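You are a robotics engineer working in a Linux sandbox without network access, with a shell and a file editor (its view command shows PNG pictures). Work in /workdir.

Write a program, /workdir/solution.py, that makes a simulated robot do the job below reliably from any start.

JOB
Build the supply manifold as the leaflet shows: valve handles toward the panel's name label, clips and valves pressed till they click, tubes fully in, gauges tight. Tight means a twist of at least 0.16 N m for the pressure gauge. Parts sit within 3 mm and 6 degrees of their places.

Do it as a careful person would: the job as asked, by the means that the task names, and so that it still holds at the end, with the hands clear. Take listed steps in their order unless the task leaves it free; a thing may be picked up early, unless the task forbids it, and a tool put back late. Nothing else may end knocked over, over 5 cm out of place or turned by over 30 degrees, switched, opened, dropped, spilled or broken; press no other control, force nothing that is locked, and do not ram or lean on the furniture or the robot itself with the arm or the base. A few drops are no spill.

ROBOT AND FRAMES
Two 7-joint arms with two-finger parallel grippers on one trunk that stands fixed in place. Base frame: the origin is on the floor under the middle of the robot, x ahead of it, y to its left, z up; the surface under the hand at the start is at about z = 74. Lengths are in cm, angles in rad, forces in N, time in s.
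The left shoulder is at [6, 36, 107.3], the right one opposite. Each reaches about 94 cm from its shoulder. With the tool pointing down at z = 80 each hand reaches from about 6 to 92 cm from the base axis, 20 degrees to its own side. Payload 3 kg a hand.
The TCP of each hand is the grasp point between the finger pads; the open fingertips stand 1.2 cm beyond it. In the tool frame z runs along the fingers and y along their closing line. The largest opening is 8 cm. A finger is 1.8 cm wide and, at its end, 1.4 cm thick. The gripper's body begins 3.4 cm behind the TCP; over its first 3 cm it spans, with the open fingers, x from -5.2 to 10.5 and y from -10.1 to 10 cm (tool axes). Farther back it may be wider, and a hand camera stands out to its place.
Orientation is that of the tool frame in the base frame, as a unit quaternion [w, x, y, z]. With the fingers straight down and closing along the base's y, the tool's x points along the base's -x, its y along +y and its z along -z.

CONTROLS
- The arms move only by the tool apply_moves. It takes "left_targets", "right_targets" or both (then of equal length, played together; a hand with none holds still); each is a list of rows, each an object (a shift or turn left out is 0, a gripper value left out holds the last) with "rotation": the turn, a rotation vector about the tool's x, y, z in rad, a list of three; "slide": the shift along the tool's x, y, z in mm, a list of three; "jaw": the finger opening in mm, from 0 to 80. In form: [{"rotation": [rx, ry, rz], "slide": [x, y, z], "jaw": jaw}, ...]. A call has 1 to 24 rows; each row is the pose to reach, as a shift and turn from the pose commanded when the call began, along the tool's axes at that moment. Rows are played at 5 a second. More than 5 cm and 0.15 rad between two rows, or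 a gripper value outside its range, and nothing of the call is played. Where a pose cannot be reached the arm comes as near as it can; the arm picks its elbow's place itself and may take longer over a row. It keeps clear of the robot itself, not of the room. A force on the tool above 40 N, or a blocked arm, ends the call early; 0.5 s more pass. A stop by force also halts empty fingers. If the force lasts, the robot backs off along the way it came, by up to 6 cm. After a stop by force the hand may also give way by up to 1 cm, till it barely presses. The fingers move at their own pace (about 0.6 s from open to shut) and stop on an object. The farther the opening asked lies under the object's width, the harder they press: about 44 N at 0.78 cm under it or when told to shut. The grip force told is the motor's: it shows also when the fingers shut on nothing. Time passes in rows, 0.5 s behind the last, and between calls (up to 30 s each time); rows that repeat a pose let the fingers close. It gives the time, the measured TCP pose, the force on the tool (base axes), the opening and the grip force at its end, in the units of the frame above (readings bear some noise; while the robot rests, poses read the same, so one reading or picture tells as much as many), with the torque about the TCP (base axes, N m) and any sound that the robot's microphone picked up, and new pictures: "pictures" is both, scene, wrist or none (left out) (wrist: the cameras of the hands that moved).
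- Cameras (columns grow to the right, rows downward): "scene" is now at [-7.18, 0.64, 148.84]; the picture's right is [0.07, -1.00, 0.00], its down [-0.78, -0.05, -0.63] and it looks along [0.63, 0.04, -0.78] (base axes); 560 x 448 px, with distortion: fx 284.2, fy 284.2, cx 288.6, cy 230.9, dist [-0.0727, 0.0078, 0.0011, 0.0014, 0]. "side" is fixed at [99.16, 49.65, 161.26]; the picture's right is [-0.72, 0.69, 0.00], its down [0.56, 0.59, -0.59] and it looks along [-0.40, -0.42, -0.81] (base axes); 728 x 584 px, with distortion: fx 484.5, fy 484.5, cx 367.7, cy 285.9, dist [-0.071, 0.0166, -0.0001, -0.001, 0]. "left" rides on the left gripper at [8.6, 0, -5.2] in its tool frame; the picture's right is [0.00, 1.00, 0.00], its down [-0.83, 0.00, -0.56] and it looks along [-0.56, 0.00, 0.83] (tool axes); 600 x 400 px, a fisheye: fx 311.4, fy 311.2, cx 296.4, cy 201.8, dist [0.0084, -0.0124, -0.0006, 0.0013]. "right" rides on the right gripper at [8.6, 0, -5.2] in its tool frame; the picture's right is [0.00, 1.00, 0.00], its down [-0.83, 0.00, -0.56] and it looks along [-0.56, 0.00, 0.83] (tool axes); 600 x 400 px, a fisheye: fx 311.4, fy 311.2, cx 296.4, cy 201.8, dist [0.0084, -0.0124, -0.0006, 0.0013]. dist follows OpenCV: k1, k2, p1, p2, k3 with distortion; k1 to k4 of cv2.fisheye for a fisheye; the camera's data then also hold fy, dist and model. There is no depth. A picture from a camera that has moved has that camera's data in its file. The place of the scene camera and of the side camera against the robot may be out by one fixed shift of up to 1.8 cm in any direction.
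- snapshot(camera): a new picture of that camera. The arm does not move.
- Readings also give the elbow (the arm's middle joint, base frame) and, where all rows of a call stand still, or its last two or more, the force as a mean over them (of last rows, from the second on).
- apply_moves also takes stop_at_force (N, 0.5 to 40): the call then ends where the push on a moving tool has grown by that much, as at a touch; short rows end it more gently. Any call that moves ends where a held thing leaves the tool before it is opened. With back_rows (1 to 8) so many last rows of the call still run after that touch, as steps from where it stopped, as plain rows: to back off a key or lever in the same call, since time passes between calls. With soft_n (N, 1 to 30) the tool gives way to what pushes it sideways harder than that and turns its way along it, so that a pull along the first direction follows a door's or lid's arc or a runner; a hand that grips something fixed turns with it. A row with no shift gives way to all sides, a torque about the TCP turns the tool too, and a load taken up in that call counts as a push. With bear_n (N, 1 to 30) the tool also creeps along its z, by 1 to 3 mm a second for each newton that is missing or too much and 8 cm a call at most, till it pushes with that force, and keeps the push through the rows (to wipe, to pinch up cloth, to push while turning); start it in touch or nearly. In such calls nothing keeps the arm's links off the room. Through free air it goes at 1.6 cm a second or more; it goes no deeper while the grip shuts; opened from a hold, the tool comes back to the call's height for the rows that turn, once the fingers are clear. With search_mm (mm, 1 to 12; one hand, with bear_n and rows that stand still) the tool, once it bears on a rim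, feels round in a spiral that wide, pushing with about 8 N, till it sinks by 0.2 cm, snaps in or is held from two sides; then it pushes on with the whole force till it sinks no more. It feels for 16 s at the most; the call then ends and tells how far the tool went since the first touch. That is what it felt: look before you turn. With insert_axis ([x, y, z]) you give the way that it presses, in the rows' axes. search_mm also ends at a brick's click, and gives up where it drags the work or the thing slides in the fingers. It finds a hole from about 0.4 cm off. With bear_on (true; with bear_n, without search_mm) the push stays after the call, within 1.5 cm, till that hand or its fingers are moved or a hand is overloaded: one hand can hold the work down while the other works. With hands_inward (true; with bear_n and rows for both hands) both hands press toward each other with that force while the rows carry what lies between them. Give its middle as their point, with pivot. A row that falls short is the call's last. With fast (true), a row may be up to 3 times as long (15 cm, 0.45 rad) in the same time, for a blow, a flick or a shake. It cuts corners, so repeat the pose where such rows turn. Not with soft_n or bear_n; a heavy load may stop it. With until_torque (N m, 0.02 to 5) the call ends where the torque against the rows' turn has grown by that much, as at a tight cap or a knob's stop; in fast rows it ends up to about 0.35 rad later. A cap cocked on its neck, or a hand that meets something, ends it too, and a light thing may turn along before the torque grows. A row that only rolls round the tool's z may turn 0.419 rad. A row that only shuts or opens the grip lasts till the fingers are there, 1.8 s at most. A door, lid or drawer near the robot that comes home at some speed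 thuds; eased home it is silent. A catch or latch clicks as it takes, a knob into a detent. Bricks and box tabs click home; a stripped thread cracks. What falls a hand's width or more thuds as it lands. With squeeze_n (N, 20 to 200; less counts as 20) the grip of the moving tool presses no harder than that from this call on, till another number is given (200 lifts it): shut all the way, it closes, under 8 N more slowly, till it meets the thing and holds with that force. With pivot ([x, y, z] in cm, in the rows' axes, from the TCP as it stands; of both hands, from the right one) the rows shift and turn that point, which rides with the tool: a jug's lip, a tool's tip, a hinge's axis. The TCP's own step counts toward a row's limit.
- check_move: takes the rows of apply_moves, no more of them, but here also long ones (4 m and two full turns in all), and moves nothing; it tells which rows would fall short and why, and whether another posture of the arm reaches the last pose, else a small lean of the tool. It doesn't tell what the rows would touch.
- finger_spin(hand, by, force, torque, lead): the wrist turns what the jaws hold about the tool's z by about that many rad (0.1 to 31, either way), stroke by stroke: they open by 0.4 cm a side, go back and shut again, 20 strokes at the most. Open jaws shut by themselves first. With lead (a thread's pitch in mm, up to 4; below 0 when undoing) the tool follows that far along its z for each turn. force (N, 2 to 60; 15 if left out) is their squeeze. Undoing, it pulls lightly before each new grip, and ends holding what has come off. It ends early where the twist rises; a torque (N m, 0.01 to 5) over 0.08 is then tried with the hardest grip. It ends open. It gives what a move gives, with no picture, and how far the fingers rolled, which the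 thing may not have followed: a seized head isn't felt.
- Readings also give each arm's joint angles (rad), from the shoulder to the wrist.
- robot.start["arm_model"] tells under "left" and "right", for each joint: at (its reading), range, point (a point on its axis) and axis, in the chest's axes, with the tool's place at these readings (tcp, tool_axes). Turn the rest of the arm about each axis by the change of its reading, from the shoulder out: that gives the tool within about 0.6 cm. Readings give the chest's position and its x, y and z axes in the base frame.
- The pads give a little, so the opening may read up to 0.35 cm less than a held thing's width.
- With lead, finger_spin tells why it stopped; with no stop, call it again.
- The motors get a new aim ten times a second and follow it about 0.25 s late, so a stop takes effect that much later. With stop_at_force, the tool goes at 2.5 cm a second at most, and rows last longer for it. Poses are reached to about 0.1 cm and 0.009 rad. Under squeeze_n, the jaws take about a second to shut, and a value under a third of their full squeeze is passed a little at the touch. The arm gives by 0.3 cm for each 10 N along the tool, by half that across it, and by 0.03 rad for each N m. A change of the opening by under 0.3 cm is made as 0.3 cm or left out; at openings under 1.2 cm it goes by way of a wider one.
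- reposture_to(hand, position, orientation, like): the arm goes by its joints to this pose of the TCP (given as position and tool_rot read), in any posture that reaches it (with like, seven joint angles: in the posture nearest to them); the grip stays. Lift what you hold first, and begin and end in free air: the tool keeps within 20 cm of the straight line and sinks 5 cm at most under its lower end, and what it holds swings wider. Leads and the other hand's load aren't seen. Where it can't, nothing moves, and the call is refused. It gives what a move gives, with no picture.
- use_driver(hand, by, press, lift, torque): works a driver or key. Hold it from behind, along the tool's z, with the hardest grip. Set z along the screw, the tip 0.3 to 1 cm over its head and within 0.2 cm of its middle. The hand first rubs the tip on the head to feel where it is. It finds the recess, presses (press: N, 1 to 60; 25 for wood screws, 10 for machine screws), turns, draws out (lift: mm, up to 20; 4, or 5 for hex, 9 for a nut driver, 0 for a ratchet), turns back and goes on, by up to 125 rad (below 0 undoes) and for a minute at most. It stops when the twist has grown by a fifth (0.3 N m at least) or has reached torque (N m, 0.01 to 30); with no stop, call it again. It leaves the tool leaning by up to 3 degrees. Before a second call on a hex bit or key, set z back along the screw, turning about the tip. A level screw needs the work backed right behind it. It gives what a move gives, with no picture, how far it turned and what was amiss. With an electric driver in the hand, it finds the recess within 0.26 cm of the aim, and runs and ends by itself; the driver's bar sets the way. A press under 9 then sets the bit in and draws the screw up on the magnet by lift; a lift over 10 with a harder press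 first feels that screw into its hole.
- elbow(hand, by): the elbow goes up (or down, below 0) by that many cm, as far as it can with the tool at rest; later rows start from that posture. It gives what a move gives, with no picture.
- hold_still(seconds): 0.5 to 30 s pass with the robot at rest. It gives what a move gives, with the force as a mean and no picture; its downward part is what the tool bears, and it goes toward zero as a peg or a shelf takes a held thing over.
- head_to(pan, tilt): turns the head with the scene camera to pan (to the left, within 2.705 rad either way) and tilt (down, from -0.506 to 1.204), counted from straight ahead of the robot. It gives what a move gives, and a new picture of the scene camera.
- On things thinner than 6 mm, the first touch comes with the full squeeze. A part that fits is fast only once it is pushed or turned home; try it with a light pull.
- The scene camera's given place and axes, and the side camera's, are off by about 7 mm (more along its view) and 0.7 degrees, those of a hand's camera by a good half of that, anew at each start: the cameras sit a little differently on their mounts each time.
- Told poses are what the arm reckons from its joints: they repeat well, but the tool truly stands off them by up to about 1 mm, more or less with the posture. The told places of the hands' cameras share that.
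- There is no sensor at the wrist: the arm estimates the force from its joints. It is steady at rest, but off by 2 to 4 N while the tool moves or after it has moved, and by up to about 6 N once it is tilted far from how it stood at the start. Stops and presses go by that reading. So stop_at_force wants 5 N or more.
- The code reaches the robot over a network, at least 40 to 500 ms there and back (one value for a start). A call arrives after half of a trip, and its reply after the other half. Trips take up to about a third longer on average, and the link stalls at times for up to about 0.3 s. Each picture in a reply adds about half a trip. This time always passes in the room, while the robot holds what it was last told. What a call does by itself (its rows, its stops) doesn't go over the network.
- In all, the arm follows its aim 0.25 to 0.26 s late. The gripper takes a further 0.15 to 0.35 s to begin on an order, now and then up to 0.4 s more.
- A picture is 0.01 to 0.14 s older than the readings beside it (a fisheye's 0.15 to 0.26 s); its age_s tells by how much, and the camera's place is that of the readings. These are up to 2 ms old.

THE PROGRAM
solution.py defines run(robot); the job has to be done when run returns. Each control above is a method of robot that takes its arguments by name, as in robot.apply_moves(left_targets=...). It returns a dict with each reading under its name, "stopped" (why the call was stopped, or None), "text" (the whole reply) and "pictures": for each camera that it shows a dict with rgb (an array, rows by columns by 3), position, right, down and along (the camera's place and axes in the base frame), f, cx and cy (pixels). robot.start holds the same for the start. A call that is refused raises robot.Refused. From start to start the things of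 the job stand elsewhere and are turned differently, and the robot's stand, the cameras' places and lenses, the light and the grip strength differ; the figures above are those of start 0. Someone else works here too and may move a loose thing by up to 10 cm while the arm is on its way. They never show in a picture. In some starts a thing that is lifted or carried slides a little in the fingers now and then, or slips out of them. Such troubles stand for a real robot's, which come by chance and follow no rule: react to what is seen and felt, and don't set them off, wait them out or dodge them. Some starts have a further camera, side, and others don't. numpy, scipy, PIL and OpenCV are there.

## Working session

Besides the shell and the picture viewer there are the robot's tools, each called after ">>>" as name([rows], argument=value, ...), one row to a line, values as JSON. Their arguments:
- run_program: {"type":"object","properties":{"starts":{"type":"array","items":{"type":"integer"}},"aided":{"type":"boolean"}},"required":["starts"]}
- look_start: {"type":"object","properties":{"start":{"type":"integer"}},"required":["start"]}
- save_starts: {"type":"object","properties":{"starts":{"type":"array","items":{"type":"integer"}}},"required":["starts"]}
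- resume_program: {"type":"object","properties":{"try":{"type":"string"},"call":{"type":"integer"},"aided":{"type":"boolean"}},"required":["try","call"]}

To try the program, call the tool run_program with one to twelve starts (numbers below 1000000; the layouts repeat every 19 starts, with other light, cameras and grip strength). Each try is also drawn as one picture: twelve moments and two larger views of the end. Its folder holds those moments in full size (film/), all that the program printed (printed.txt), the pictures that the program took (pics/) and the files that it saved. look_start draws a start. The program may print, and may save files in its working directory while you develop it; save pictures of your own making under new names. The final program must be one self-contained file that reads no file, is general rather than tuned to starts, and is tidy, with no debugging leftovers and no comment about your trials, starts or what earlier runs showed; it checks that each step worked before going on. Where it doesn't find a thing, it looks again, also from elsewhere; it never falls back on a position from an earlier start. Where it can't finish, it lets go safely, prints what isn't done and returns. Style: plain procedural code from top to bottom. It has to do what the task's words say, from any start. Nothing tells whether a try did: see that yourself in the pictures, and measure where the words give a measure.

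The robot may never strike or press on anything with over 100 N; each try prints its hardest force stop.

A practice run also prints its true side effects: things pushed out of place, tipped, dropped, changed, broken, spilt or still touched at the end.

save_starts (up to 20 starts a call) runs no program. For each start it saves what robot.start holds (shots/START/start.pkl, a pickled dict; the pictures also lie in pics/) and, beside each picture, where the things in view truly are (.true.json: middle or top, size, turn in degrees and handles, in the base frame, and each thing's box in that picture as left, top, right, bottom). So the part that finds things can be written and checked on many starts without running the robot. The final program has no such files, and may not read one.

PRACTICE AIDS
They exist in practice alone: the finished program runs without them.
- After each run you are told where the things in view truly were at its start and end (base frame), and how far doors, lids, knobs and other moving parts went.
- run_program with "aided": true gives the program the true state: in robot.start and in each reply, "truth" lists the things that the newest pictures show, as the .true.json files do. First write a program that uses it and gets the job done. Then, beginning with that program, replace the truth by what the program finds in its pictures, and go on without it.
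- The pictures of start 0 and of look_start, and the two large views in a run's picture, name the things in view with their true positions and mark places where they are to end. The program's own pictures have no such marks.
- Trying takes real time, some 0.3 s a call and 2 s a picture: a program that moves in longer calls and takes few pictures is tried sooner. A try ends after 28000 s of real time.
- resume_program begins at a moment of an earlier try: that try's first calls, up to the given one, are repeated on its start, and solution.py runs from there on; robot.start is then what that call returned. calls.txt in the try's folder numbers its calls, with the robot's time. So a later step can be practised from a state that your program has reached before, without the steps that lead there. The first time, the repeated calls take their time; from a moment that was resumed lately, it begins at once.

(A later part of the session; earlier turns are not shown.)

```bash
cd /workdir && cat src/g_grasp.py
```

```text
# ---------------------------------------------------------------- choosing grasps

SLACK, SHALLOW, STAND_OFF = 0.45, 0.95, 10.0
HANDOVER_COST, DETOUR_COST = 3.5, 3.0
WEIGHT = {"header": 6.0, "valve": 1.2, "gauge": 0.8, "tube": 0.1, "clip": 0.1}


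def pinches(kind):
    """Where a part may be pinched: poses in its frame whose y is the closing line. Symmetric twins are left out."""
    across, lengthwise = turn(X, math.pi / 2), turn(Z, math.pi / 2)
    if kind == "header":
        return np.concatenate([shift(x=np.array([-0.3, -1.5, 1.0, -3.0, 2.4, -4.5, 4.0, -5.7, 5.4])),
                               shift(x=np.array([-0.3, -5.7, 5.0])) @ across])
    if kind == "clip":
        along = shift(y=np.array([0, 1.2, 2.2]))
        return np.concatenate([shift(x=np.array([0, 0.45, 0.8])), along @ lengthwise, along @ across])
    if kind == "valve":
        return np.concatenate([combinations(shift(z=np.array([0, 0.9, 1.9, 2.5, 2.8])), ROUND[:12]), across[None]])
    if kind == "gauge":
        return np.array([shift(z=1.1), shift(z=-1.2), across, shift(1.5, 0, 1.2) @ across])
    return np.concatenate([shift(z=np.array([0, 1.5, 2.7])), shift(x=np.array([0.45])) @ across])


@functools.lru_cache(None)
def grasps_for(kind):
    """Tool poses in a part's frame at which the pads hold it well, with their widths and costs."""
    depths = {"clip": (0.35, 0.8, 1.0), "header": (0.3, 0.8, 1.3)}.get(kind, (0.3, 0.7, SHALLOW))
    skin = surface(shape_of(kind, "red")["solids"], 0.15 if kind != "header" else 0.2)
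    found = []
    for pinch, depth in itertools.product(combinations(pinches(kind), turn(Y, np.arange(24) * math.pi / 12)), depths):
        tool = pinch @ shift(z=-depth)
        x, y, z = place(inverse(tool), skin).T
        between = (np.abs(x) < 0.9) & (z > -0.55) & (z < 1.2)
        low, high = y[between].min(), y[between].max()
        beyond = np.abs(y - (low + high) / 2) - (high - low) / 2
        in_the_way = (np.abs(x) < 1.1) & (z < 1.4) & (beyond > np.where(z > -0.8, 0.12, 0.3))
        if in_the_way.any() or ((z < -3.15) & (np.abs(x) < 2.5)).any() or ((z < -4.2) & (np.abs(y) < 2)).any():
            continue
        patches = [np.stack([x, z], 1)[between & (np.abs(y - side) < 0.06)] for side in (low, high)]
        first, second = (patch.mean(0) for patch in patches)
        spread = min(np.sqrt(patch.var(0).sum()) for patch in patches)
        skew = norm(first - second) / (high - low)
        if spread > 0.2 and skew < 0.2 and max(first[1], second[1]) < 0.97:
            tool = tool @ shift(y=(low + high) / 2)
            centre = place(tool, [((first[0] + second[0]) / 2, 0, (first[1] + second[1]) / 2)])[0]
            cost = 0.25 / spread + 6 * skew + 0.04 * WEIGHT[kind] * norm(centre) / spread
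            cost += 4 * (kind == "valve" and 3 < high - low < 5) + 4 * (kind == "gauge" and abs(tool[2, 1]) > 0.5)
            cost += 1.5 * (kind == "header") * max(abs(centre[0]) - 3, 0) + 4 * (depth == SHALLOW) + 6 * (high - low > 7)
            found += [(way @ tool @ roll, high - low, way[:3, :3] @ centre, cost)
                      for way in either_way_up(kind) for roll in ROUND[::12]]
    poses, widths, centres, costs = map(np.array, zip(*found))
    return SimpleNamespace(poses=poses, widths=widths, centres=centres, costs=costs)


FINGER_POINTS = surface(finger_shape(0)[3:], 0.3)
FINGER_COSTS, PALM_COSTS = (np.inf, 2.5, 0.8, 0.2, 0.05, 0), (np.inf, 5, 1.3, 0.45, 0.15, 0)


def finger_room(maps, tools, openings):
    """The margin that both open fingers keep."""
    sides = [tools @ flip @ shift(y=openings / 2) for flip in ROUND[::12]]
    return np.minimum(*[room_around(maps, side, FINGER_POINTS, above=0) for side in sides])


def hand_costs(tools, widths, maps, steepest=0.9):
    """For each arm: the cost of having the open hand at each pose, and of the last stretch there along its z."""
    openings = np.minimum(widths + 2 * SLACK, 8)
    lean = np.arccos(np.clip(-tools[:, 2, 2], -1, 1))
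    costs = 1.5 * lean ** 2 + 0.3 * lean + 3 * np.abs(tools[:, 2, 1])
    alive = np.nonzero((lean < steepest) & (np.abs(tools[:, 2, 1]) < 0.55) & (widths > 0))[0]
    for back, share in ((0, 1.0), (2, 0.1), (4, 0.1)):
        there = tools[alive] @ shift(z=-back)
        fingers = np.interp(finger_room(maps, there, openings[alive]), (0, *MARGINS), FINGER_COSTS)
        alive, there, fingers = (part[np.isfinite(fingers)] for part in (alive, there, fingers))
        costs[alive] += share * (fingers + np.interp(room_around(maps, there, PALM_POINTS), (0, *MARGINS), PALM_COSTS))
        alive = alive[np.isfinite(costs[alive])]
    found = {arm: np.full(len(tools), np.inf) for arm in ARMS}
    for arm in ARMS if len(alive) else ():
        found[arm][alive] = costs[alive] + strain(arm, tools[alive], maps)
    return found


def access(thing, where, usable=True, without=()):
    """For each arm, symmetric twin and grasp: the cost of the hand's place, with the part at `where`."""
    grasps, twins = grasps_for(thing.kind), SYMMETRIES[thing.kind]
    found = hand_costs(combinations(where @ twins, grasps.poses), np.tile(grasps.widths * usable, len(twins)),
                       obstacles([thing, *without]))
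    return {arm: costs.reshape(len(twins), -1) for arm, costs in found.items()}


def strain(arm, tools, maps):
    """The cost of reaching poses, of backing off from them and of rising from them.

    It grows toward the joints' ends, with a straight wrist, with links near things, and across the other arm's side.
    """
    angles, room = posture(arm, tools)
    backed = track(arm, angles, tools @ shift(z=-4), 3, free=ELBOW_UP)[0]
    rising = follow(arm, angles, moved(tools[:, None], np.outer([4, 10], Z)))[0]
    room = np.min([room, joint_room(arm, backed) + 0.005, joint_room(arm, rising[:, 0]) + 0.03], 0)
    costs = 0.08 / np.maximum(room, 0.03) + 2.5 * (joint_room(arm, rising[:, 1]) < 0.05)
    costs += 5 * np.clip(0.4 - angles[:, 5], 0, 0.4) + 6 * (links_room(maps, arm, angles) < 0.5)
    costs += np.maximum(0, -SIDE[arm] * tools[:, 1, 3]) / 40 + ill_luck(arm, tools)
    apart = arms_apart(arm, angles, posture(OTHER[arm], rest_pose(OTHER[arm], ALOFT)[None])[0])
    return np.where((room > 0.06) & (links_room(maps, arm, angles, NARROW) > 0.5) & (apart > 7), costs, np.inf)


def mountable(kind):
    """Which grasps can press a part home, or turn it, without twisting it in the fingers."""
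    grasps = grasps_for(kind)
    if kind == "header":
        return np.abs(grasps.poses[:, 2, 1]) < 0.1
    centred = norm(grasps.centres[:, :2]) < (0.7 if kind == "valve" else 0.35)
    return centred & (grasps.poses[:, 2, 2] < -0.999) & (grasps.widths > 3) if kind == "gauge" else centred


def hand_balls(tools, widths):
    """Centres and radii of balls that lie within the hands."""
    fingers = np.array([(0, side * y, z) for side in (-1, 1) for y, z in ((0.75, 0.3), (1.4, -1.1), (1.7, -2.5))])
    body = np.array([(0, y, -5.6) for y in range(-8, 9, 2)] + [(0, y, -9) for y in (-7, -2.5, 2.5, 7)]
                    + [(-3.5, 0, -6.4), (9.3, 0, -6.4)])
    fingers = fingers + np.sign(fingers) * Y * widths[:, None, None] / 2
    centres = np.concatenate([place(tools, fingers), place(tools, body)], 1)
    return np.float32(centres), np.float32([0.4] * 6 + [2.3] * 9 + [3.0] * 4 + [1.8, 1.5])


def hands_apart(giver, giver_width, taker, taker_width):
    """How near two hands come while one takes over from the other; the poses are in the part's frame."""
    nearest = np.inf
    for still, still_width, moving, moving_width in ((giver, giver_width, taker, taker_width),
                                                     (taker, taker_width, giver, giver_width)):
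        solids = placed(still, np.concatenate([finger_shape(still_width), PALM]))
        fingers = place(ROUND[::12] @ shift(y=moving_width / 2 + SLACK), FINGER_POINTS[::5]).reshape(-1, 3)
        path = moving @ shift(z=-np.array([0, 1.5, 3.5]))
        nearest = min(nearest, distance_to(solids, place(path, PALM_POINTS[::4])).min(),
                      distance_to(solids, place(path, fingers)).min() + 1.0)
    return nearest


def meeting_pose(holds, maps):
    """A pose of the part, over the table, that both arms reach with their grasps; None if there is none."""
    first, second = (holds[arm][:3, 2] for arm in ARMS)
    between = frame((0, 0, 0), -(first + second) + 0.01 * holds["left"][:3, 0], second - first)
    chance = np.random.default_rng(0)
    count = 400
    turns = (turn(Z, math.pi / 2 + chance.uniform(-0.7, 0.7, count)) @ turn(Y, chance.uniform(-0.6, 0.6, count))
             @ turn(X, chance.uniform(-1, 1, count) * (1.2 if first @ second > -0.9 else math.pi)))
    spots = np.stack([state.front + chance.uniform(13, 31, count), chance.uniform(-14, 14, count),
                      TABLE + chance.uniform(18, 34, count)], 1)
    poses = moved(turns @ inverse(between), spots)
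    costs, angles = 0.05 * (spots[:, 2] - TABLE) + 10 * fall_risk(spots), {}
    for arm in ARMS:
        tools = poses @ holds[arm]
        angles[arm], room = posture(arm, tools)
        room = np.minimum(room, posture(arm, tools @ shift(z=-STAND_OFF))[1])
        clear = (room > 0.12) & (links_room(maps, arm, angles[arm]) > 1)
        for back in (0, STAND_OFF):
            clear[clear] = room_around(maps, tools[clear] @ shift(z=-back), PALM_POINTS[::3], above=1.5) >= 2
        costs = costs + np.where(clear, 0.3 / np.maximum(room, 0.1) + np.maximum(0, tools[:, 2, 2]), np.inf)
        costs += 5 * np.clip(0.4 - angles[arm][:, 5], 0, 0.4)
        costs += ill_luck(arm, tools) + ill_luck(arm, tools @ shift(z=-STAND_OFF))
    costs[arms_apart("left", angles["left"], angles["right"]) < 6] = np.inf
    return poses[costs.argmin()] if np.isfinite(costs.min()) else None


def best_few(costs, count):
    order = np.argsort(costs, kind="stable")[:count]
    return order[np.isfinite(costs[order])]


def plan_handover(kind, giver, offers, offer_widths, offer_costs, wishes, limit=np.inf):
    """The best way for the other arm to take a part over; `wishes` are the costs of its grasps after that."""
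    grasps, twins, maps = grasps_for(kind), SYMMETRIES[kind], obstacles()
    offered, wished = best_few(offer_costs, 250), best_few(wishes, 240 // len(twins))
    if not len(offered) or not len(wished) or offer_costs.min() + wishes.min() > limit:
        return None
    takes = combinations(twins, grasps.poses[wished])
    giving, radii = hand_balls(offers[offered], offer_widths[offered])
    taking = hand_balls(takes, np.tile(grasps.widths[wished], len(twins)) + SLACK)[0]
    rough = np.array([(cdist(balls, taking.reshape(-1, 3)) - radii[:, None]).min(0) for balls in giving])
    rough = (rough.reshape(len(offered), len(takes), -1) - radii).min(2)
    costs = offer_costs[offered, None] + np.tile(wishes[wished], len(twins)) + np.interp(rough, (1.2, 2.6), (1.5, 0))
    costs[(offers[offered, :3, 2] @ takes[:, :3, 2].T > 0.6) | (rough < 1.2)] = np.inf
    best, least = None, 1.3 if len(offers) > 1 else 1.15
    for pair in best_few(costs.ravel(), 150):
        one, two = np.unravel_index(pair, costs.shape)
        if costs[one, two] > limit - 0.3:
            break
        offer, wish = offered[one], wished[two % len(wished)]
        room = hands_apart(offers[offer], offer_widths[offer], takes[two], grasps.widths[wish])
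        cost = costs[one, two] + (np.interp(room, (1.15, 1.3, 1.6, 2.2), (3, 1.5, 0.4, 0)) if room > least else np.inf)
        meeting = meeting_pose({giver: offers[offer], OTHER[giver]: takes[two]}, maps) if cost < limit else None
        if meeting is not None:
            limit = cost
            best = SimpleNamespace(cost=cost, offer=offer, grasp=takes[two], width=grasps.widths[wish],
                                   index=wish, meeting=meeting, room=room)
    return best


def wishes_for(thing, goal, mounting):
    """For each arm and grasp, the cost of bringing a part to its goal."""
    found = access(thing, goal, mountable(thing.kind) if mounting else True)
    return {arm: (2 if mounting else 1) * costs.min(0) + grasps_for(thing.kind).costs for arm, costs in found.items()}


def plan_pick(kind, picks, wishes):
    """The arm and the grasp with which to pick a part up, with a handover only where that is needed."""
    grasps, plans = grasps_for(kind), []
    for arm, costs in picks.items():
        twin, index = np.unravel_index((costs + wishes[arm]).argmin(), costs.shape)
        plans.append((costs[twin, index] + wishes[arm][index], arm, twin, index, None))
    for arm, costs in picks.items():
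        limit = min(plan[0] for plan in plans) - HANDOVER_COST
        offer_costs = costs.min(0) + grasps.costs
        way = plan_handover(kind, arm, grasps.poses, grasps.widths, offer_costs, wishes[OTHER[arm]], limit)
        if way:
            plans.append((way.cost + HANDOVER_COST, arm, costs[:, way.offer].argmin(), way.offer, way))
    cost, arm, twin, index, way = min(plans, key=lambda plan: plan[0])
    return SimpleNamespace(cost=cost, arm=arm, grasp=SYMMETRIES[kind][twin] @ grasps.poses[index],
                           width=grasps.widths[index], way=way)


def parking_poses(thing, turns):
    """Poses at which a part, turned one of these ways, could be set down on level ground; the roomiest first."""
    heights = height_map([thing])
    highest, lowest = cv2.dilate(heights, disc(6)), cv2.erode(heights, disc(6))
    xs, ys = state.front + np.arange(6, 50, 1.5), np.arange(state.right + 8, state.left - 8, 1.5)
    spots = np.stack(np.meshgrid(xs, ys, 0.0), -1).reshape(-1, 3)
    ground = heights[cells_of(spots)]
    tall, low = (ndimage.distance_transform_edt(heights < TABLE + over)[cells_of(spots)] * CELL for over in (4.5, 1.5))
    reach = norm(spots[:, None, :2] - [model.points[0, :2] for model in state.model.values()])
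    costs = (0.5 * np.maximum(13 - tall, 0) + 0.5 * np.maximum(7 - low, 0) + 0.2 * np.maximum(reach.min(1) - 66, 0)
             + 0.015 * reach.max(1) + 0.3 * np.maximum(state.front + 13 - spots[:, 0], 0))
    poses = []
    for turned in combinations(ROUND[::3], turns):
        points = place(turned, thing.points)
        cells = cells_of(spots[:, None] + points[::1 + len(points) // 60])
        level = (highest[cells].max(1) - lowest[cells].min(1) < 0.05) & (ground < TABLE + 1)
        level &= spots[:, 0] + points[:, 0].min() > state.front + 3
        poses.append((moved(turned, spots + Z * (ground - points[:, 2].min())[:, None])[level], costs[level]))
    poses, costs = map(np.concatenate, zip(*poses))
    order = np.argsort(costs + np.random.default_rng(0).uniform(0, 0.05, len(costs)))
    return poses[order], costs[order]


def lying_turn(thing, where):
    """How a part that is turned like `where` comes to lie on level ground; a valve rolls onto its handle."""
    turned = levelled(thing, where)
    if thing.kind == "valve" and abs(turned[2, 2]) < 0.5:
        rolls = turned @ turn(Z, np.arange(0, 1.8, 0.02)[:, None] * [1, -1]).reshape(-1, 4, 4)
        return rolls[np.abs(rolls[:, 2, 1] - 0.36).argsort(kind="stable")[:4].min()]
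    return turned


def plan_parking(thing, picks, wishes=None, away_from=None):
    """A pick and a free place for a part, from which it can go on as wished."""
    upright = [np.eye(4)] if wishes else []
    poses, costs = parking_poses(thing, [lying_turn(thing, thing.pose)] + upright)
    if wishes:
        for arm in ARMS:
            costs = costs + 0.2 * np.maximum(norm(poses[:, :2, 3] - state.model[arm].points[0, :2]) - 76, 0)
    if away_from is not None:
        costs = costs + np.maximum(17 - norm(poses[:, :2, 3] - away_from[:2]), 0)
    best = SimpleNamespace(cost=np.inf)
    for _ in range(14 if any(np.isfinite(cost).any() for cost in picks.values()) and len(poses) else 0):
        spot, crowding = poses[costs.argmin()], costs.min()
        near, same_way_up = norm(poses[:, :2, 3] - spot[:2, 3]) < 9, np.abs(poses[:, 2, :3] - spot[2, :3]).max(1) < 0.1
        costs = costs + near * (0.3 + 1.2 * same_way_up + 9 * (gap(poses, spot)[1] < 0.3))
        onward = plan_pick(thing.kind, access(thing, spot), wishes).cost if wishes else 0.3 * crowding
        if onward < best.cost:
            plan = plan_pick(thing.kind, picks, wishes_for(thing, spot, False))
            plan.cost, plan.thing, plan.goal, plan.mounting = plan.cost + onward + DETOUR_COST, thing, spot, False
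            best = min(best, plan, key=lambda plan: plan.cost)
        if best.cost < 14 - 6 * (not wishes):
            break
    return best


def plan_clearing(thing, wishes):
    """A plan to set aside a loose part that stands in the hand's way to this one."""
    near = [other for other in neighbours(thing, 6) if other.kind in PARTS and not other.mounted]
    near = sorted(near, key=lambda other: norm(other.pose[:2, 3] - thing.pose[:2, 3]) - other.pose[2, 3])[:5]
    best = SimpleNamespace(cost=np.inf)
    for count in (1, 2, 3):
        gains = [(min((costs + grasps_for(thing.kind).costs + np.minimum(wishes[arm], 5)).min() for arm, costs
                      in access(thing, thing.pose, without=group).items()), group)
                 for group in itertools.combinations(near, count) if best.cost > 4 + 6 * count]
        for onward, group in sorted(gains, key=lambda gain: gain[0])[:2]:
            for blocker in group if onward + 5 * count < best.cost else ():
                plan = plan_parking(blocker, access(blocker, blocker.pose), away_from=thing.pose[:3, 3])
                plan.cost += onward + 5 * (count - 1)
                best = min(best, plan, key=lambda plan: plan.cost)
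    return best


def plan_step(candidates, seat):
    """The next pick toward getting one of the candidates onto the seat: straight there, or to a free place first."""
    wishes = wishes_for(candidates[0], seat, True)
    if not any(np.isfinite(costs).any() for costs in wishes.values()):
        return SimpleNamespace(cost=np.inf)
    picks, plans = [access(thing, thing.pose) for thing in candidates], []
    for thing, own in zip(candidates, picks):
        plan = plan_pick(thing.kind, own, wishes)
        plan.thing, plan.goal, plan.mounting = thing, seat, True
        plans.append(plan)
    for thing, own in zip(candidates, picks):
        if min(plan.cost for plan in plans) > (9 if plans[-1].cost > 14 or len(plans) == len(picks) else 14):
            plans.append(plan_parking(thing, own, wishes))
    for thing in candidates:
        if min(plan.cost for plan in plans) > (14 if len(plans) > 2 * len(picks) else 10):
            plans.append(plan_clearing(thing, wishes))
    return min(plans, key=lambda plan: plan.cost)
```

```bash
cd /workdir && cat src/i_work.py
```

```text
# ---------------------------------------------------------------- picking up, handing over, setting down

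def holder():
    return next(iter(state.holds), None)


def slack_opening(width):
    return min(width + 2 * SLACK, 8.0)


def shut_on(arm, thing, width):
    """Closes the fingers on a part, and checks by their opening that they have it."""
    set_jaws(arm, 0)
    set_jaws(arm, 0)
    if not width - 0.45 < opening(arm) < width + 0.3:
        raise failure(arm, tool_pose(arm), f"the {arm} fingers did not close on the {thing.kind} as they should")


def take_hold(arm, thing, grasp, width):
    hold = SimpleNamespace(thing=thing, grasp=grasp, width=width, correction=np.eye(4), doubtful=False, tries=0)
    state.holds = {arm: hold}
    thing.pose = tool_pose(arm) @ inverse(grasp)


def withdraw(arm, width, distance=5.0):
    """Opens the fingers and draws them straight back."""
    room = finger_room(obstacles(), tool_pose(arm)[None], np.array([width + 2 * SLACK]))[0]
    cramped = arm in state.holds and room == 0
    state.holds.pop(arm, None)
    set_jaws(arm, width + SLACK if cramped else slack_opening(width))
    for reach in (distance, distance / 2):
        path = tool_pose(arm) @ shift(z=-np.linspace(0, reach, 5))
        if follow(arm, joints(arm), path[None])[1][0] > room_to_keep(arm, joints(arm)) - 0.03:
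            return glide(arm, path[-1], 1.0)


def leave_edge(arm):
    """Carries a part from near the table's front edge inward, along the lane where it can be kept lowest."""
    here, maps = tool_pose(arm), obstacles()
    if load_risk(arm, moved(here, 10 * Z)) < 0.05:
        return
    offsets = 1.2 * (np.indices((13, 25, 6)).reshape(3, -1).T - 12 * Y)
    tools, aloft = moved(here, offsets), moved(here, offsets * (X + Y) + 10 * Z)
    angles, missed = track(arm, np.tile(joints(arm), (len(tools), 1)), tools, 5)
    free = (room_around(maps, tools, carried_points(arm)) >= NARROW) | ~offsets[:, :2].any(1)
    free &= (missed < 0.1) & (joint_room(arm, angles) > 0.08) & (links_room(maps, arm, angles) > 0.5)
    free &= arms_apart(arm, angles, joints(OTHER[arm])[None]) > 3 * WIDE
    tolls, steps = np.where(free, 0.02 + load_risk(arm, tools), 100), cdist(offsets, offsets)
    costs, before = dijkstra((steps < 1.8) * steps * tolls, indices=norm(offsets).argmin(), return_predecessors=True)
    lane = [(costs + 12 * load_risk(arm, aloft)).argmin()]
    while before[lane[0]] >= 0:
        lane.insert(0, before[lane[0]])
    if len(lane) > 1 and clear_of_other(arm, SimpleNamespace(path=tools[lane], trail=angles[lane]), joints(OTHER[arm])):
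        glide(arm, tools[lane[1:]], 1.5)


def pick(plan):
    """Picks a part up, after looking on the way down whether it and its neighbours are still in place."""
    arm, thing, jaw = plan.arm, plan.thing, slack_opening(plan.width)
    above = thing.pose @ plan.grasp @ shift(z=-4)
    for lookout in (moved(above, 10 * Z), moved(above, 6 * Z)):
        if posture(arm, lookout[None])[1][0] > 0.05:
            travel(arm, lookout, jaw)
            check_surroundings([look(arm)], thing)
            break
    travel(arm, thing.pose @ plan.grasp @ shift(z=-4), jaw)
    check_surroundings([look(arm)], thing)
    if posture(arm, (thing.pose @ plan.grasp)[None])[1][0] < 0:
        raise failure(arm, tool_pose(arm), f"the {thing.kind} lies out of the {arm} hand's reach")
    try:
        glide(arm, thing.pose @ plan.grasp @ shift(z=-np.array([3.0, 0.0])), 0.5, stop_at_force=9)
        shut_on(arm, thing, plan.width)
        take_hold(arm, thing, plan.grasp, plan.width)
        glide(arm, moved(tool_pose(arm), 4 * Z), 0.6, stop_at_force=14 + 2 * WEIGHT[thing.kind])
    except Setback:
        forget([thing])
        withdraw(arm, plan.width)
        raise
    fit_held(arm, [look(arm)])
    leave_edge(arm)


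def hand_over(giver, way):
    """Passes the held part to the other hand, which takes it by another grasp."""
    taker, hold = OTHER[giver], state.holds[giver]
    thing = hold.thing
    travel(giver, way.meeting @ hold.grasp)
    travel(taker, thing.pose @ way.grasp @ shift(z=-STAND_OFF), slack_opening(way.width))
    glide(taker, thing.pose @ way.grasp @ shift(z=-5), 1.0)
    try:
        fit_held(giver, [look(giver), look(taker)])
        if hands_apart(hold.grasp, hold.width, way.grasp, way.width) < 1.1:
            raise Setback(f"the {thing.kind} has shifted in the fingers")
        glide(taker, thing.pose @ way.grasp @ shift(z=-np.array([3.5, 0.0])), 0.5, stop_at_force=9)
        shut_on(taker, thing, way.width)
    except Setback:
        withdraw(taker, way.width, STAND_OFF)
        raise
    take_hold(taker, thing, way.grasp, way.width)
    withdraw(giver, hold.width, STAND_OFF)
    fit_held(taker, [look(taker)])
    retire(giver)


def best_twin(arm, goal):
    """The cost of bringing the held part to the goal as it is gripped, and the goal's twin for which that holds."""
    hold = state.holds[arm]
    goals = moved(goal, 0.12 * Z) @ SYMMETRIES[hold.thing.kind]
    costs = hand_costs(goals @ hold.grasp, np.full(len(goals), hold.width - SLACK), obstacles(), steepest=1.0)[arm]
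    return costs.min(), SYMMETRIES[hold.thing.kind][costs.argmin()]


def bring_within_grasp(goal, mounting, change_hands):
    """Hands the held part over if that is planned or its grasp does not suit the goal; gives the arm that has it."""
    for _ in range(2):
        arm = holder()
        hold = state.holds[arm]
        cost, twin = best_twin(arm, goal)
        if np.isfinite(cost) and not change_hands:
            hold.thing.pose, hold.grasp = hold.thing.pose @ inverse(twin), twin @ hold.grasp
            return arm
        way = plan_handover(hold.thing.kind, arm, hold.grasp[None], np.array([hold.width]), np.zeros(1),
                            wishes_for(hold.thing, goal, mounting)[OTHER[arm]])
        if way is None and not np.isfinite(cost):
            break
        if way:
            hand_over(arm, way)
        change_hands = False
    raise Setback(f"the {hold.thing.kind} is not gripped in a way that suits its place")


def set_down(arm, goal):
    """Sets the held part down gently, and checks that it stays there."""
    hold = state.holds[arm]
    travel(arm, moved(goal @ hold.grasp, 4 * Z))
    fit_held(arm, [look(arm)])
    glide(arm, moved(goal @ hold.grasp, 1.0 * Z), 0.8)
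    play(arm, paced(np.array([tool_pose(arm), *[moved(goal @ hold.grasp, -0.05 * Z)] * 2]), 0.25), stop_at_force=7)
    withdraw(arm, hold.width, 4.0)
    forget(astray([look(arm)], [hold.thing], [hold.thing]))


def get_rid_of_load():
    """Sets the held part down at any free place, in any way that its grasp allows."""
    arm = holder()
    hold = state.holds[arm]
    rests = [lying_turn(hold.thing, hold.thing.pose), lying_turn(hold.thing, DOWN @ inverse(hold.grasp)), np.eye(4)]
    poses, crowding = (part[:6000:3] for part in parking_poses(hold.thing, rests))
    for lift in (0, 0.3, 1.0, 2.5):
        goals = moved(poses, lift * Z)
        widths = np.full(len(goals), hold.width)
        costs = crowding + hand_costs(goals @ hold.grasp, widths, obstacles(), steepest=1.1)[arm]
        if np.isfinite(costs).any():
            return set_down(arm, goals[costs.argmin()])
    raise Setback(f"there is no place to set the {hold.thing.kind} down")


def let_go():
    """Lowers the held part till it touches whatever is under it, and releases it there."""
    arm = holder()
    with contextlib.suppress(Setback):
        glide(arm, moved(tool_pose(arm), (TABLE - tool_pose(arm)[2, 3]) * Z), 0.3, stop_at_force=7)
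    withdraw(arm, state.holds[arm].width)


# ---------------------------------------------------------------- mounting

# How high over its seat a part first meets it, and how high it may be stopped once it has found the way in.
ENTRY = {"header": 3.9, "clip": 1.0, "gauge": 1.05, "valve": 1.8, "tube": 1.9}
ENTERED = {"header": 0.45, "clip": 0.55, "gauge": 0.8, "valve": 0.9, "tube": 0.9}
CLICKING = ("clip", "valve")
FULL_PUSH, TUBE_PUSH, GIVE = 32.0, 24.0, np.array([0.015, 0.015, 0.045])

# Shifts across the tool at which a tube is tried; more lie along its x, which the hand's camera sees as depth.
SPOTS = [(0, 0), (-0.14, 0), (0.13, 0), (-0.07, 0.12), (-0.07, -0.12), (-0.28, 0), (0.07, 0.12), (0.07, -0.12),
         (-0.21, 0.12), (-0.21, -0.12), (0.27, 0), (-0.42, 0), (-0.1, 0)]


def leaflet_steps():
    """The leaflet's steps in their order: each part, what it goes on, and its place on that and on the panel."""
    def step(kind, colour, on, *position):
        offset = shift(*position)
        return SimpleNamespace(kind=kind, colour=colour, on=on, offset=offset, home=on.home @ offset, part=None,
                               searches=0)
    panel = SimpleNamespace(part=state.panel, home=np.eye(4))
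    headers = [step("header", colour, panel, 0, row, 4.28) for colour, row in ROW.items()]
    steps = headers + [step("clip", None, panel, end * SADDLE, row, 6.33) for row in ROW.values() for end in (-1, 1)]
    steps += [step("gauge", None, header, NIPPLE, 0, 3.92) for header in headers]
    for header in headers:
        valves = [step("valve", header.colour, header, along, 0, 5.0) for along in STUBS[::-1]]
        steps += valves + [step("tube", header.colour, valve, 0, 0, 4.7) for valve in valves]
    return steps


def seat_of(step):
    """Where a step's part belongs: upright, and square to the panel."""
    return pose((step.on.part.pose @ step.offset)[:3, 3], state.panel.pose[:3, :3])


def height_over_seat(thing, step):
    return thing.pose[2, 3] - seat_of(step)[2, 3]


def fit_seat(step, views):
    if not fit_panel(views, 0.3):
        state.lost.append(state.panel)
        raise Setback("the panel is no longer where it was")
    if step.on.part.mounted:
        astray(views, [step.on.part], [step.on.part])


def line_up(arm, step):
    """Brings the held part right over its seat, by sight of both."""
    hold = state.holds[arm]
    travel(arm, moved(seat_of(step) @ hold.grasp, (ENTRY[step.kind] + max(3, 0.6 * hold.thing.size)) * Z))
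    for attempt in range(5):
        views = [look(arm)]
        fit_seat(step, views)
        fit_held(arm, views)
        if attempt < 3 and hold.doubtful or attempt == 0 and hold.tries > 1:
            views += side_views(arm)
            fit_seat(step, views)
            fit_held(arm, views)
        aim = moved(seat_of(step), (ENTRY[step.kind] + 0.5) * Z)
        distance, angle = gap(hold.thing.pose, aim)
        if distance < 0.08 and angle * hold.thing.size < 0.1:
            break
        glide(arm, aim @ hold.grasp, 0.5, stop_at_force=9)


def nudge(arm, offset):
    """Shifts the pose that the hand is told to hold, along the base's axes; tells whether that was stopped."""
    return bool(play(arm, [moved(tool_pose(arm), offset)] * 2)["stopped"])


def press(arm, free, lowest, full=FULL_PUSH):
    """Pushes down step by step, with the sideways load kept off, till it clicks, bears in full or gets too low.

    `free` is the hand's force reading in the air.
    """
    clicks, borne = state.clicks, 0
    for _ in range(12):
        push = force(arm) - free
        borne += push[2] > full - 3
        if state.clicks > clicks or borne > 1 or tool_pose(arm)[2, 3] < lowest:
            break
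        borne += 2 * nudge(arm, (push - min(push[2] + 8, full) * Z) * GIVE)


def ease_off(arm, free):
    """Takes the push off the hand."""
    pressed = tool_pose(arm)[2, 3]
    for _ in range(4):
        if norm(force(arm) - free) > 4.5 and tool_pose(arm)[2, 3] < pressed + 0.08:
            nudge(arm, (force(arm) - free) * GIVE * 0.8)


def feel_way_in(arm, step):
    """Lowers the held part onto its seat, and feels round for the way in if it catches.

    A tube is first lifted and tried at spots round about, since rubbing it on a valve would turn that.
    """
    above, thing = tool_pose(arm), state.holds[arm].thing
    drop, level = (height_over_seat(thing, step) + 0.1) * Z, frame((0, 0, 0), -Z, above[:3, 0])[:3, :2]
    for spot in SPOTS if step.kind == "tube" else SPOTS[:1]:
        start = moved(above, level @ spot)
        if any(spot):
            play(arm, [moved(tool_pose(arm), (above[2, 3] - tool_pose(arm)[2, 3]) * Z)] * 2 + [start] * 2)
        play(arm, paced(np.array([start, moved(start, -drop)]), 0.3), stop_at_force=8)
        if height_over_seat(thing, step) < ENTERED[step.kind]:
            return
    play(arm, [tool_pose(arm)] * 15, bear_n=10, search_mm=4, insert_axis=(-tool_pose(arm)[2, :3]).tolist())


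def push_in(arm, step):
    """Brings the held part onto its seat and presses it home."""
    hold, free, clicks = state.holds[arm], force(arm), state.clicks
    thing = hold.thing
    seated = moved(tool_pose(arm), -height_over_seat(thing, step) * Z)
    feel_way_in(arm, step)
    if step.kind in REVERSIBLE and height_over_seat(thing, step) < ENTERED[step.kind] and state.clicks == clicks:
        press(arm, free, seated[2, 3] - 0.5, FULL_PUSH if step.kind in CLICKING else TUBE_PUSH)
    lowest = tool_pose(arm)[2, 3]
    ease_off(arm, free)
    slid = shift(z=max(-0.1 - height_over_seat(thing, step), 0))
    thing.pose, hold.grasp = thing.pose @ slid, inverse(slid) @ hold.grasp
    fit_held(arm, [look(arm)])
    reached = height_over_seat(thing, step) + lowest - tool_pose(arm)[2, 3]
    if state.clicks == clicks and reached > ENTERED[step.kind] + 0.05:
        raise failure(arm, tool_pose(arm), f"the {step.kind} did not go in")


def tighten(arm):
    """Lets go of the gauge, takes the hand onto its axis and spins it tight; tells whether it got tight."""
    hold = state.holds.pop(arm)
    socket = place(hold.thing.pose, [-1.9 * Z])[0]
    set_jaws(arm, hold.width + 1.4)
    glide(arm, frame(socket + 3.3 * Z, -Z, tool_pose(arm)[:3, 0]), 0.3, stop_at_force=9)
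    for _ in range(8):
        if command("finger_spin", hand=arm, by=31, force=15, torque=0.3, lead=1.5)["stopped"]:
            break
    return bool(state.reply["stopped"]) and opening(arm) > hold.width


def sits_on_seat(thing, step, views):
    """Fits a part that was let go at its seat; tells whether it is there."""
    fit_panel(views, 0.3)
    loosely = prior(thing, thing.pose, thing.pose, [0.1, 0.1, 0.3, 0.02, 0.02, 0.05])
    thing.support, thing.border = support(refine(views, [thing], neighbours(thing), (14, 10, 7, 5, 4, 3), [loosely]))
    distance, angle = gap(seat_of(step) @ SYMMETRIES[thing.kind], thing.pose)
    return thing.support > 0.3 and distance.min() < 0.35 and (angle.min() < 0.09 or thing.kind in ("tube", "gauge"))


def handle_angle(arm, step):
    """How far a mounted valve is turned from its right direction, by views from three sides."""
    valve, seat, views = step.part, seat_of(step), [look(arm)]
    bearings = math.atan2(*-tool_pose(arm)[1::-1, 0]) + np.array([0.8, -0.8, -1.6, 1.6, 0.0])
    poses = np.concatenate([view_pose(seat[:3, 3], distance, bearings, 0.45) for distance in (21, 26)])
    views += itertools.islice(views_from(arm, poses), 2)
    free_to_turn = prior(valve, seat, seat, [0.1, 0.1, 0.1, 0.015, 0.015, 0.1])
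    refine(views, [valve], neighbours(valve), (7, 5, 4, 3), [free_to_turn])
    angle, valve.pose = turn_vector(inverse(seat) @ valve.pose)[2], seat
    return angle


def square_up(arm, step, grip, width):
    """Checks that a valve's handle points toward the label; if not, grips the valve again as before and turns it."""
    for _ in range(3):
        angle = handle_angle(arm, step)
        if abs(angle) < 0.045:
            return
        travel(arm, grip @ shift(z=-4), slack_opening(width))
        try:
            glide(arm, grip, 0.5, stop_at_force=9)
            shut_on(arm, step.part, width)
            grip = seat_of(step) @ turn(Z, -angle) @ inverse(seat_of(step)) @ grip
            glide(arm, grip, 0.3)
        finally:
            withdraw(arm, width)
    print(f"A {step.colour} valve's handle may not point squarely toward the label.")


def mount(arm, step):
    """Mounts the held part. It counts as done on a click, or when it is seen on its seat and a gauge is also tight."""
    hold, clicks = state.holds[arm], state.clicks
    thing = hold.thing
    if step.kind == "gauge":
        retire(OTHER[arm])
    try:
        line_up(arm, step)
        push_in(arm, step)
    except Setback:
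        if state.clicks == clicks:
            glide(arm, moved(tool_pose(arm), 3 * Z), 0.6)
            raise
    grip, tight = tool_pose(arm), step.kind == "gauge" and tighten(arm)
    withdraw(arm, hold.width)
    if step.kind == "gauge":
        thing.pose = seat_of(step)
    seated = sits_on_seat(thing, step, [look(arm)])
    if state.clicks == clicks and not seated:
        seated = sits_on_seat(thing, step, look_round(thing.pose[:3, 3]))
    entered = thing.support > LIKELY and gap(seat_of(step), thing.pose)[0] < ENTERED[step.kind]
    if state.clicks > clicks or seated and (tight or step.kind in ("header", "tube")):
        thing.pose, thing.home, thing.mounted, step.part = seat_of(step), step.home, True, thing
        if step.kind == "valve":
            square_up(arm, step, grip, hold.width)
    elif entered and step.kind in CLICKING:
        thing.pose, thing.top_known = thing.pose @ FLIP, True
        raise Setback(f"the {step.kind} does not click, so it has to be turned over")
    else:
        if thing.support < SURE:
            forget([thing])
        raise Setback(f"the {step.kind} does not sit as it should")


# ---------------------------------------------------------------- the job

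def recover(step):
    """After a setback: notes a part that has left the fingers, and finds what is lost."""
    for arm, hold in list(state.holds.items()):
        set_jaws(arm, 0)
        if opening(arm) < hold.width - 0.6:
            state.holds.pop(arm)
            forget([hold.thing])
    if state.lost:
        search([new_thing(step.kind, step.colour, seat_of(step))])


def in_the_way(step):
    """The loose parts that lie on the panel at or near a step's seat, the nearest first."""
    seat = place(seat_of(step), shape_of(step.kind, step.colour)["points"])[:, :2]
    floor = height_map(loose_parts())
    found = [(cdist(seat, place(thing.pose, thing.points)[:, :2]).min(), thing) for thing in loose_parts()
             if thing.pose[2, 3] > TABLE + PANEL + 0.4 and floor[cells_of(thing.pose[:3, 3])] > TABLE + 1.5]
    return [thing for distance, thing in sorted(found, key=lambda entry: entry[0]) if distance < 3]


def next_pick(step):
    """The plan for the next pick: what lies in the way comes first."""
    candidates = [thing for thing in loose_parts() if (thing.kind, thing.colour) == (step.kind, step.colour)]
    for valve in candidates:
        if valve.kind == "valve" and not valve.top_known and abs(valve.pose[2, 2]) < 0.6:
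            tell_ends(valve)
    for thing in in_the_way(step):
        if among(thing, candidates):
            plan = plan_step([thing], seat_of(step))
        else:
            plan = plan_parking(thing, access(thing, thing.pose))
        if np.isfinite(plan.cost):
            return plan
    plan = plan_step(candidates, seat_of(step)) if candidates else None
    if plan is None or not np.isfinite(plan.cost):
        step.searches += 1
        forget(candidates)
        search([new_thing(step.kind, step.colour, seat_of(step))])
        raise Setback(f"found no {step.kind} that can be taken")
    return plan


def advance(step):
    """One pick toward a step: its part is mounted, or a part is set down where it helps."""
    if state.holds:
        hold, goal, mounting, change_hands = state.holds[holder()], seat_of(step), True, False
        if (hold.thing.kind, hold.thing.colour) != (step.kind, step.colour) or hold.tries > 1 or not state.mounting:
            return get_rid_of_load()
    else:
        plan = next_pick(step)
        state.mounting = plan.mounting
        pick(plan)
        goal, mounting, change_hands = plan.goal, plan.mounting, bool(plan.way)
    state.holds[holder()].tries += 1
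    arm = bring_within_grasp(goal, mounting, change_hands)
    if mounting:
        mount(arm, step)
    else:
        set_down(arm, goal)


def accomplish(step):
    """Works at a step till it is done; gives up after many tries, or when its part is nowhere to be had."""
    for _ in range(14):
        try:
            recover(step)
            advance(step)
        except Setback as setback:
            print("Setback:", setback)
        if step.part or step.searches > 4:
            break
    return step.part is not None


def inspect():
    """Looks the work over; a step whose part is not in its place counts as undone."""
    done = [step for step in state.steps if step.part]
    views = look_round(state.panel.pose[:3, 3] + 7 * Z, 32)
    fit_panel(views, 0.3)
    gone = astray(views, [step.part for step in done])
    for step in done:
        if among(step.part, gone) and not sits_on_seat(step.part, step, look_round(step.part.pose[:3, 3])):
            step.part.mounted = False
            forget([step.part])
            step.part = None


def begin(robot):
    """Starts with nothing known: till the table has been seen, the hands keep high above it."""
    state.robot, state.reply, state.clicks = robot, robot.start, 0
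    state.model = {arm: read_arm_model(arm) for arm in ARMS}
    state.mount = {camera: np.eye(4) for camera in (*ARMS, "scene")}
    state.gain, state.holds = {}, {}
    state.things, state.lost, state.pegs, state.failed, state.steps = [], [], [], [], []
    state.ground, state.left, state.back = np.full(CELLS, UNSEEN, np.float32), np.inf, np.inf
    state.ground[cells_of(np.array([64.0, 0]))[0]:] = 103


def prepare():
    """Clears the head's view and surveys the table, more than once if need be."""
    for _ in range(3):
        try:
            for arm in ARMS:
                glide(arm, moved(tool_pose(arm), Z * max(0, 108 - tool_pose(arm)[2, 3])), 4.0, 8)
            for arm in ARMS:
                retire(arm)
            survey()
            state.steps = leaflet_steps()
            return
        except Setback as setback:
            print("Setback:", setback)


def work():
    """Takes the leaflet's steps in their order, and once more those that the inspection finds undone."""
    for _ in range(2):
        if not state.steps or all(step.part for step in state.steps):
            return
        if not all(step.part or accomplish(step) for step in state.steps):
            return
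        try:
            inspect()
        except Setback as setback:
            print("Setback:", setback)


def finish():
    """Sets down what is still held, takes the hands clear and tells what is not done."""
    for release in (get_rid_of_load, get_rid_of_load, get_rid_of_load, let_go):
        try:
            if state.holds:
                release()
        except Setback as setback:
            print("Setback:", setback)
    for arm in ARMS:
        retire(arm)
    undone = [" ".join(filter(None, (step.colour, step.kind))) for step in state.steps if not step.part]
    if not state.steps:
        print("Nothing is done: the panel and the leaflet were not found.")
    else:
        print("Not mounted: " + ", ".join(undone) if undone else "The manifold is built.")


def run(robot):
    begin(robot)
    try:
        prepare()
        work()
    finally:
        finish()
```

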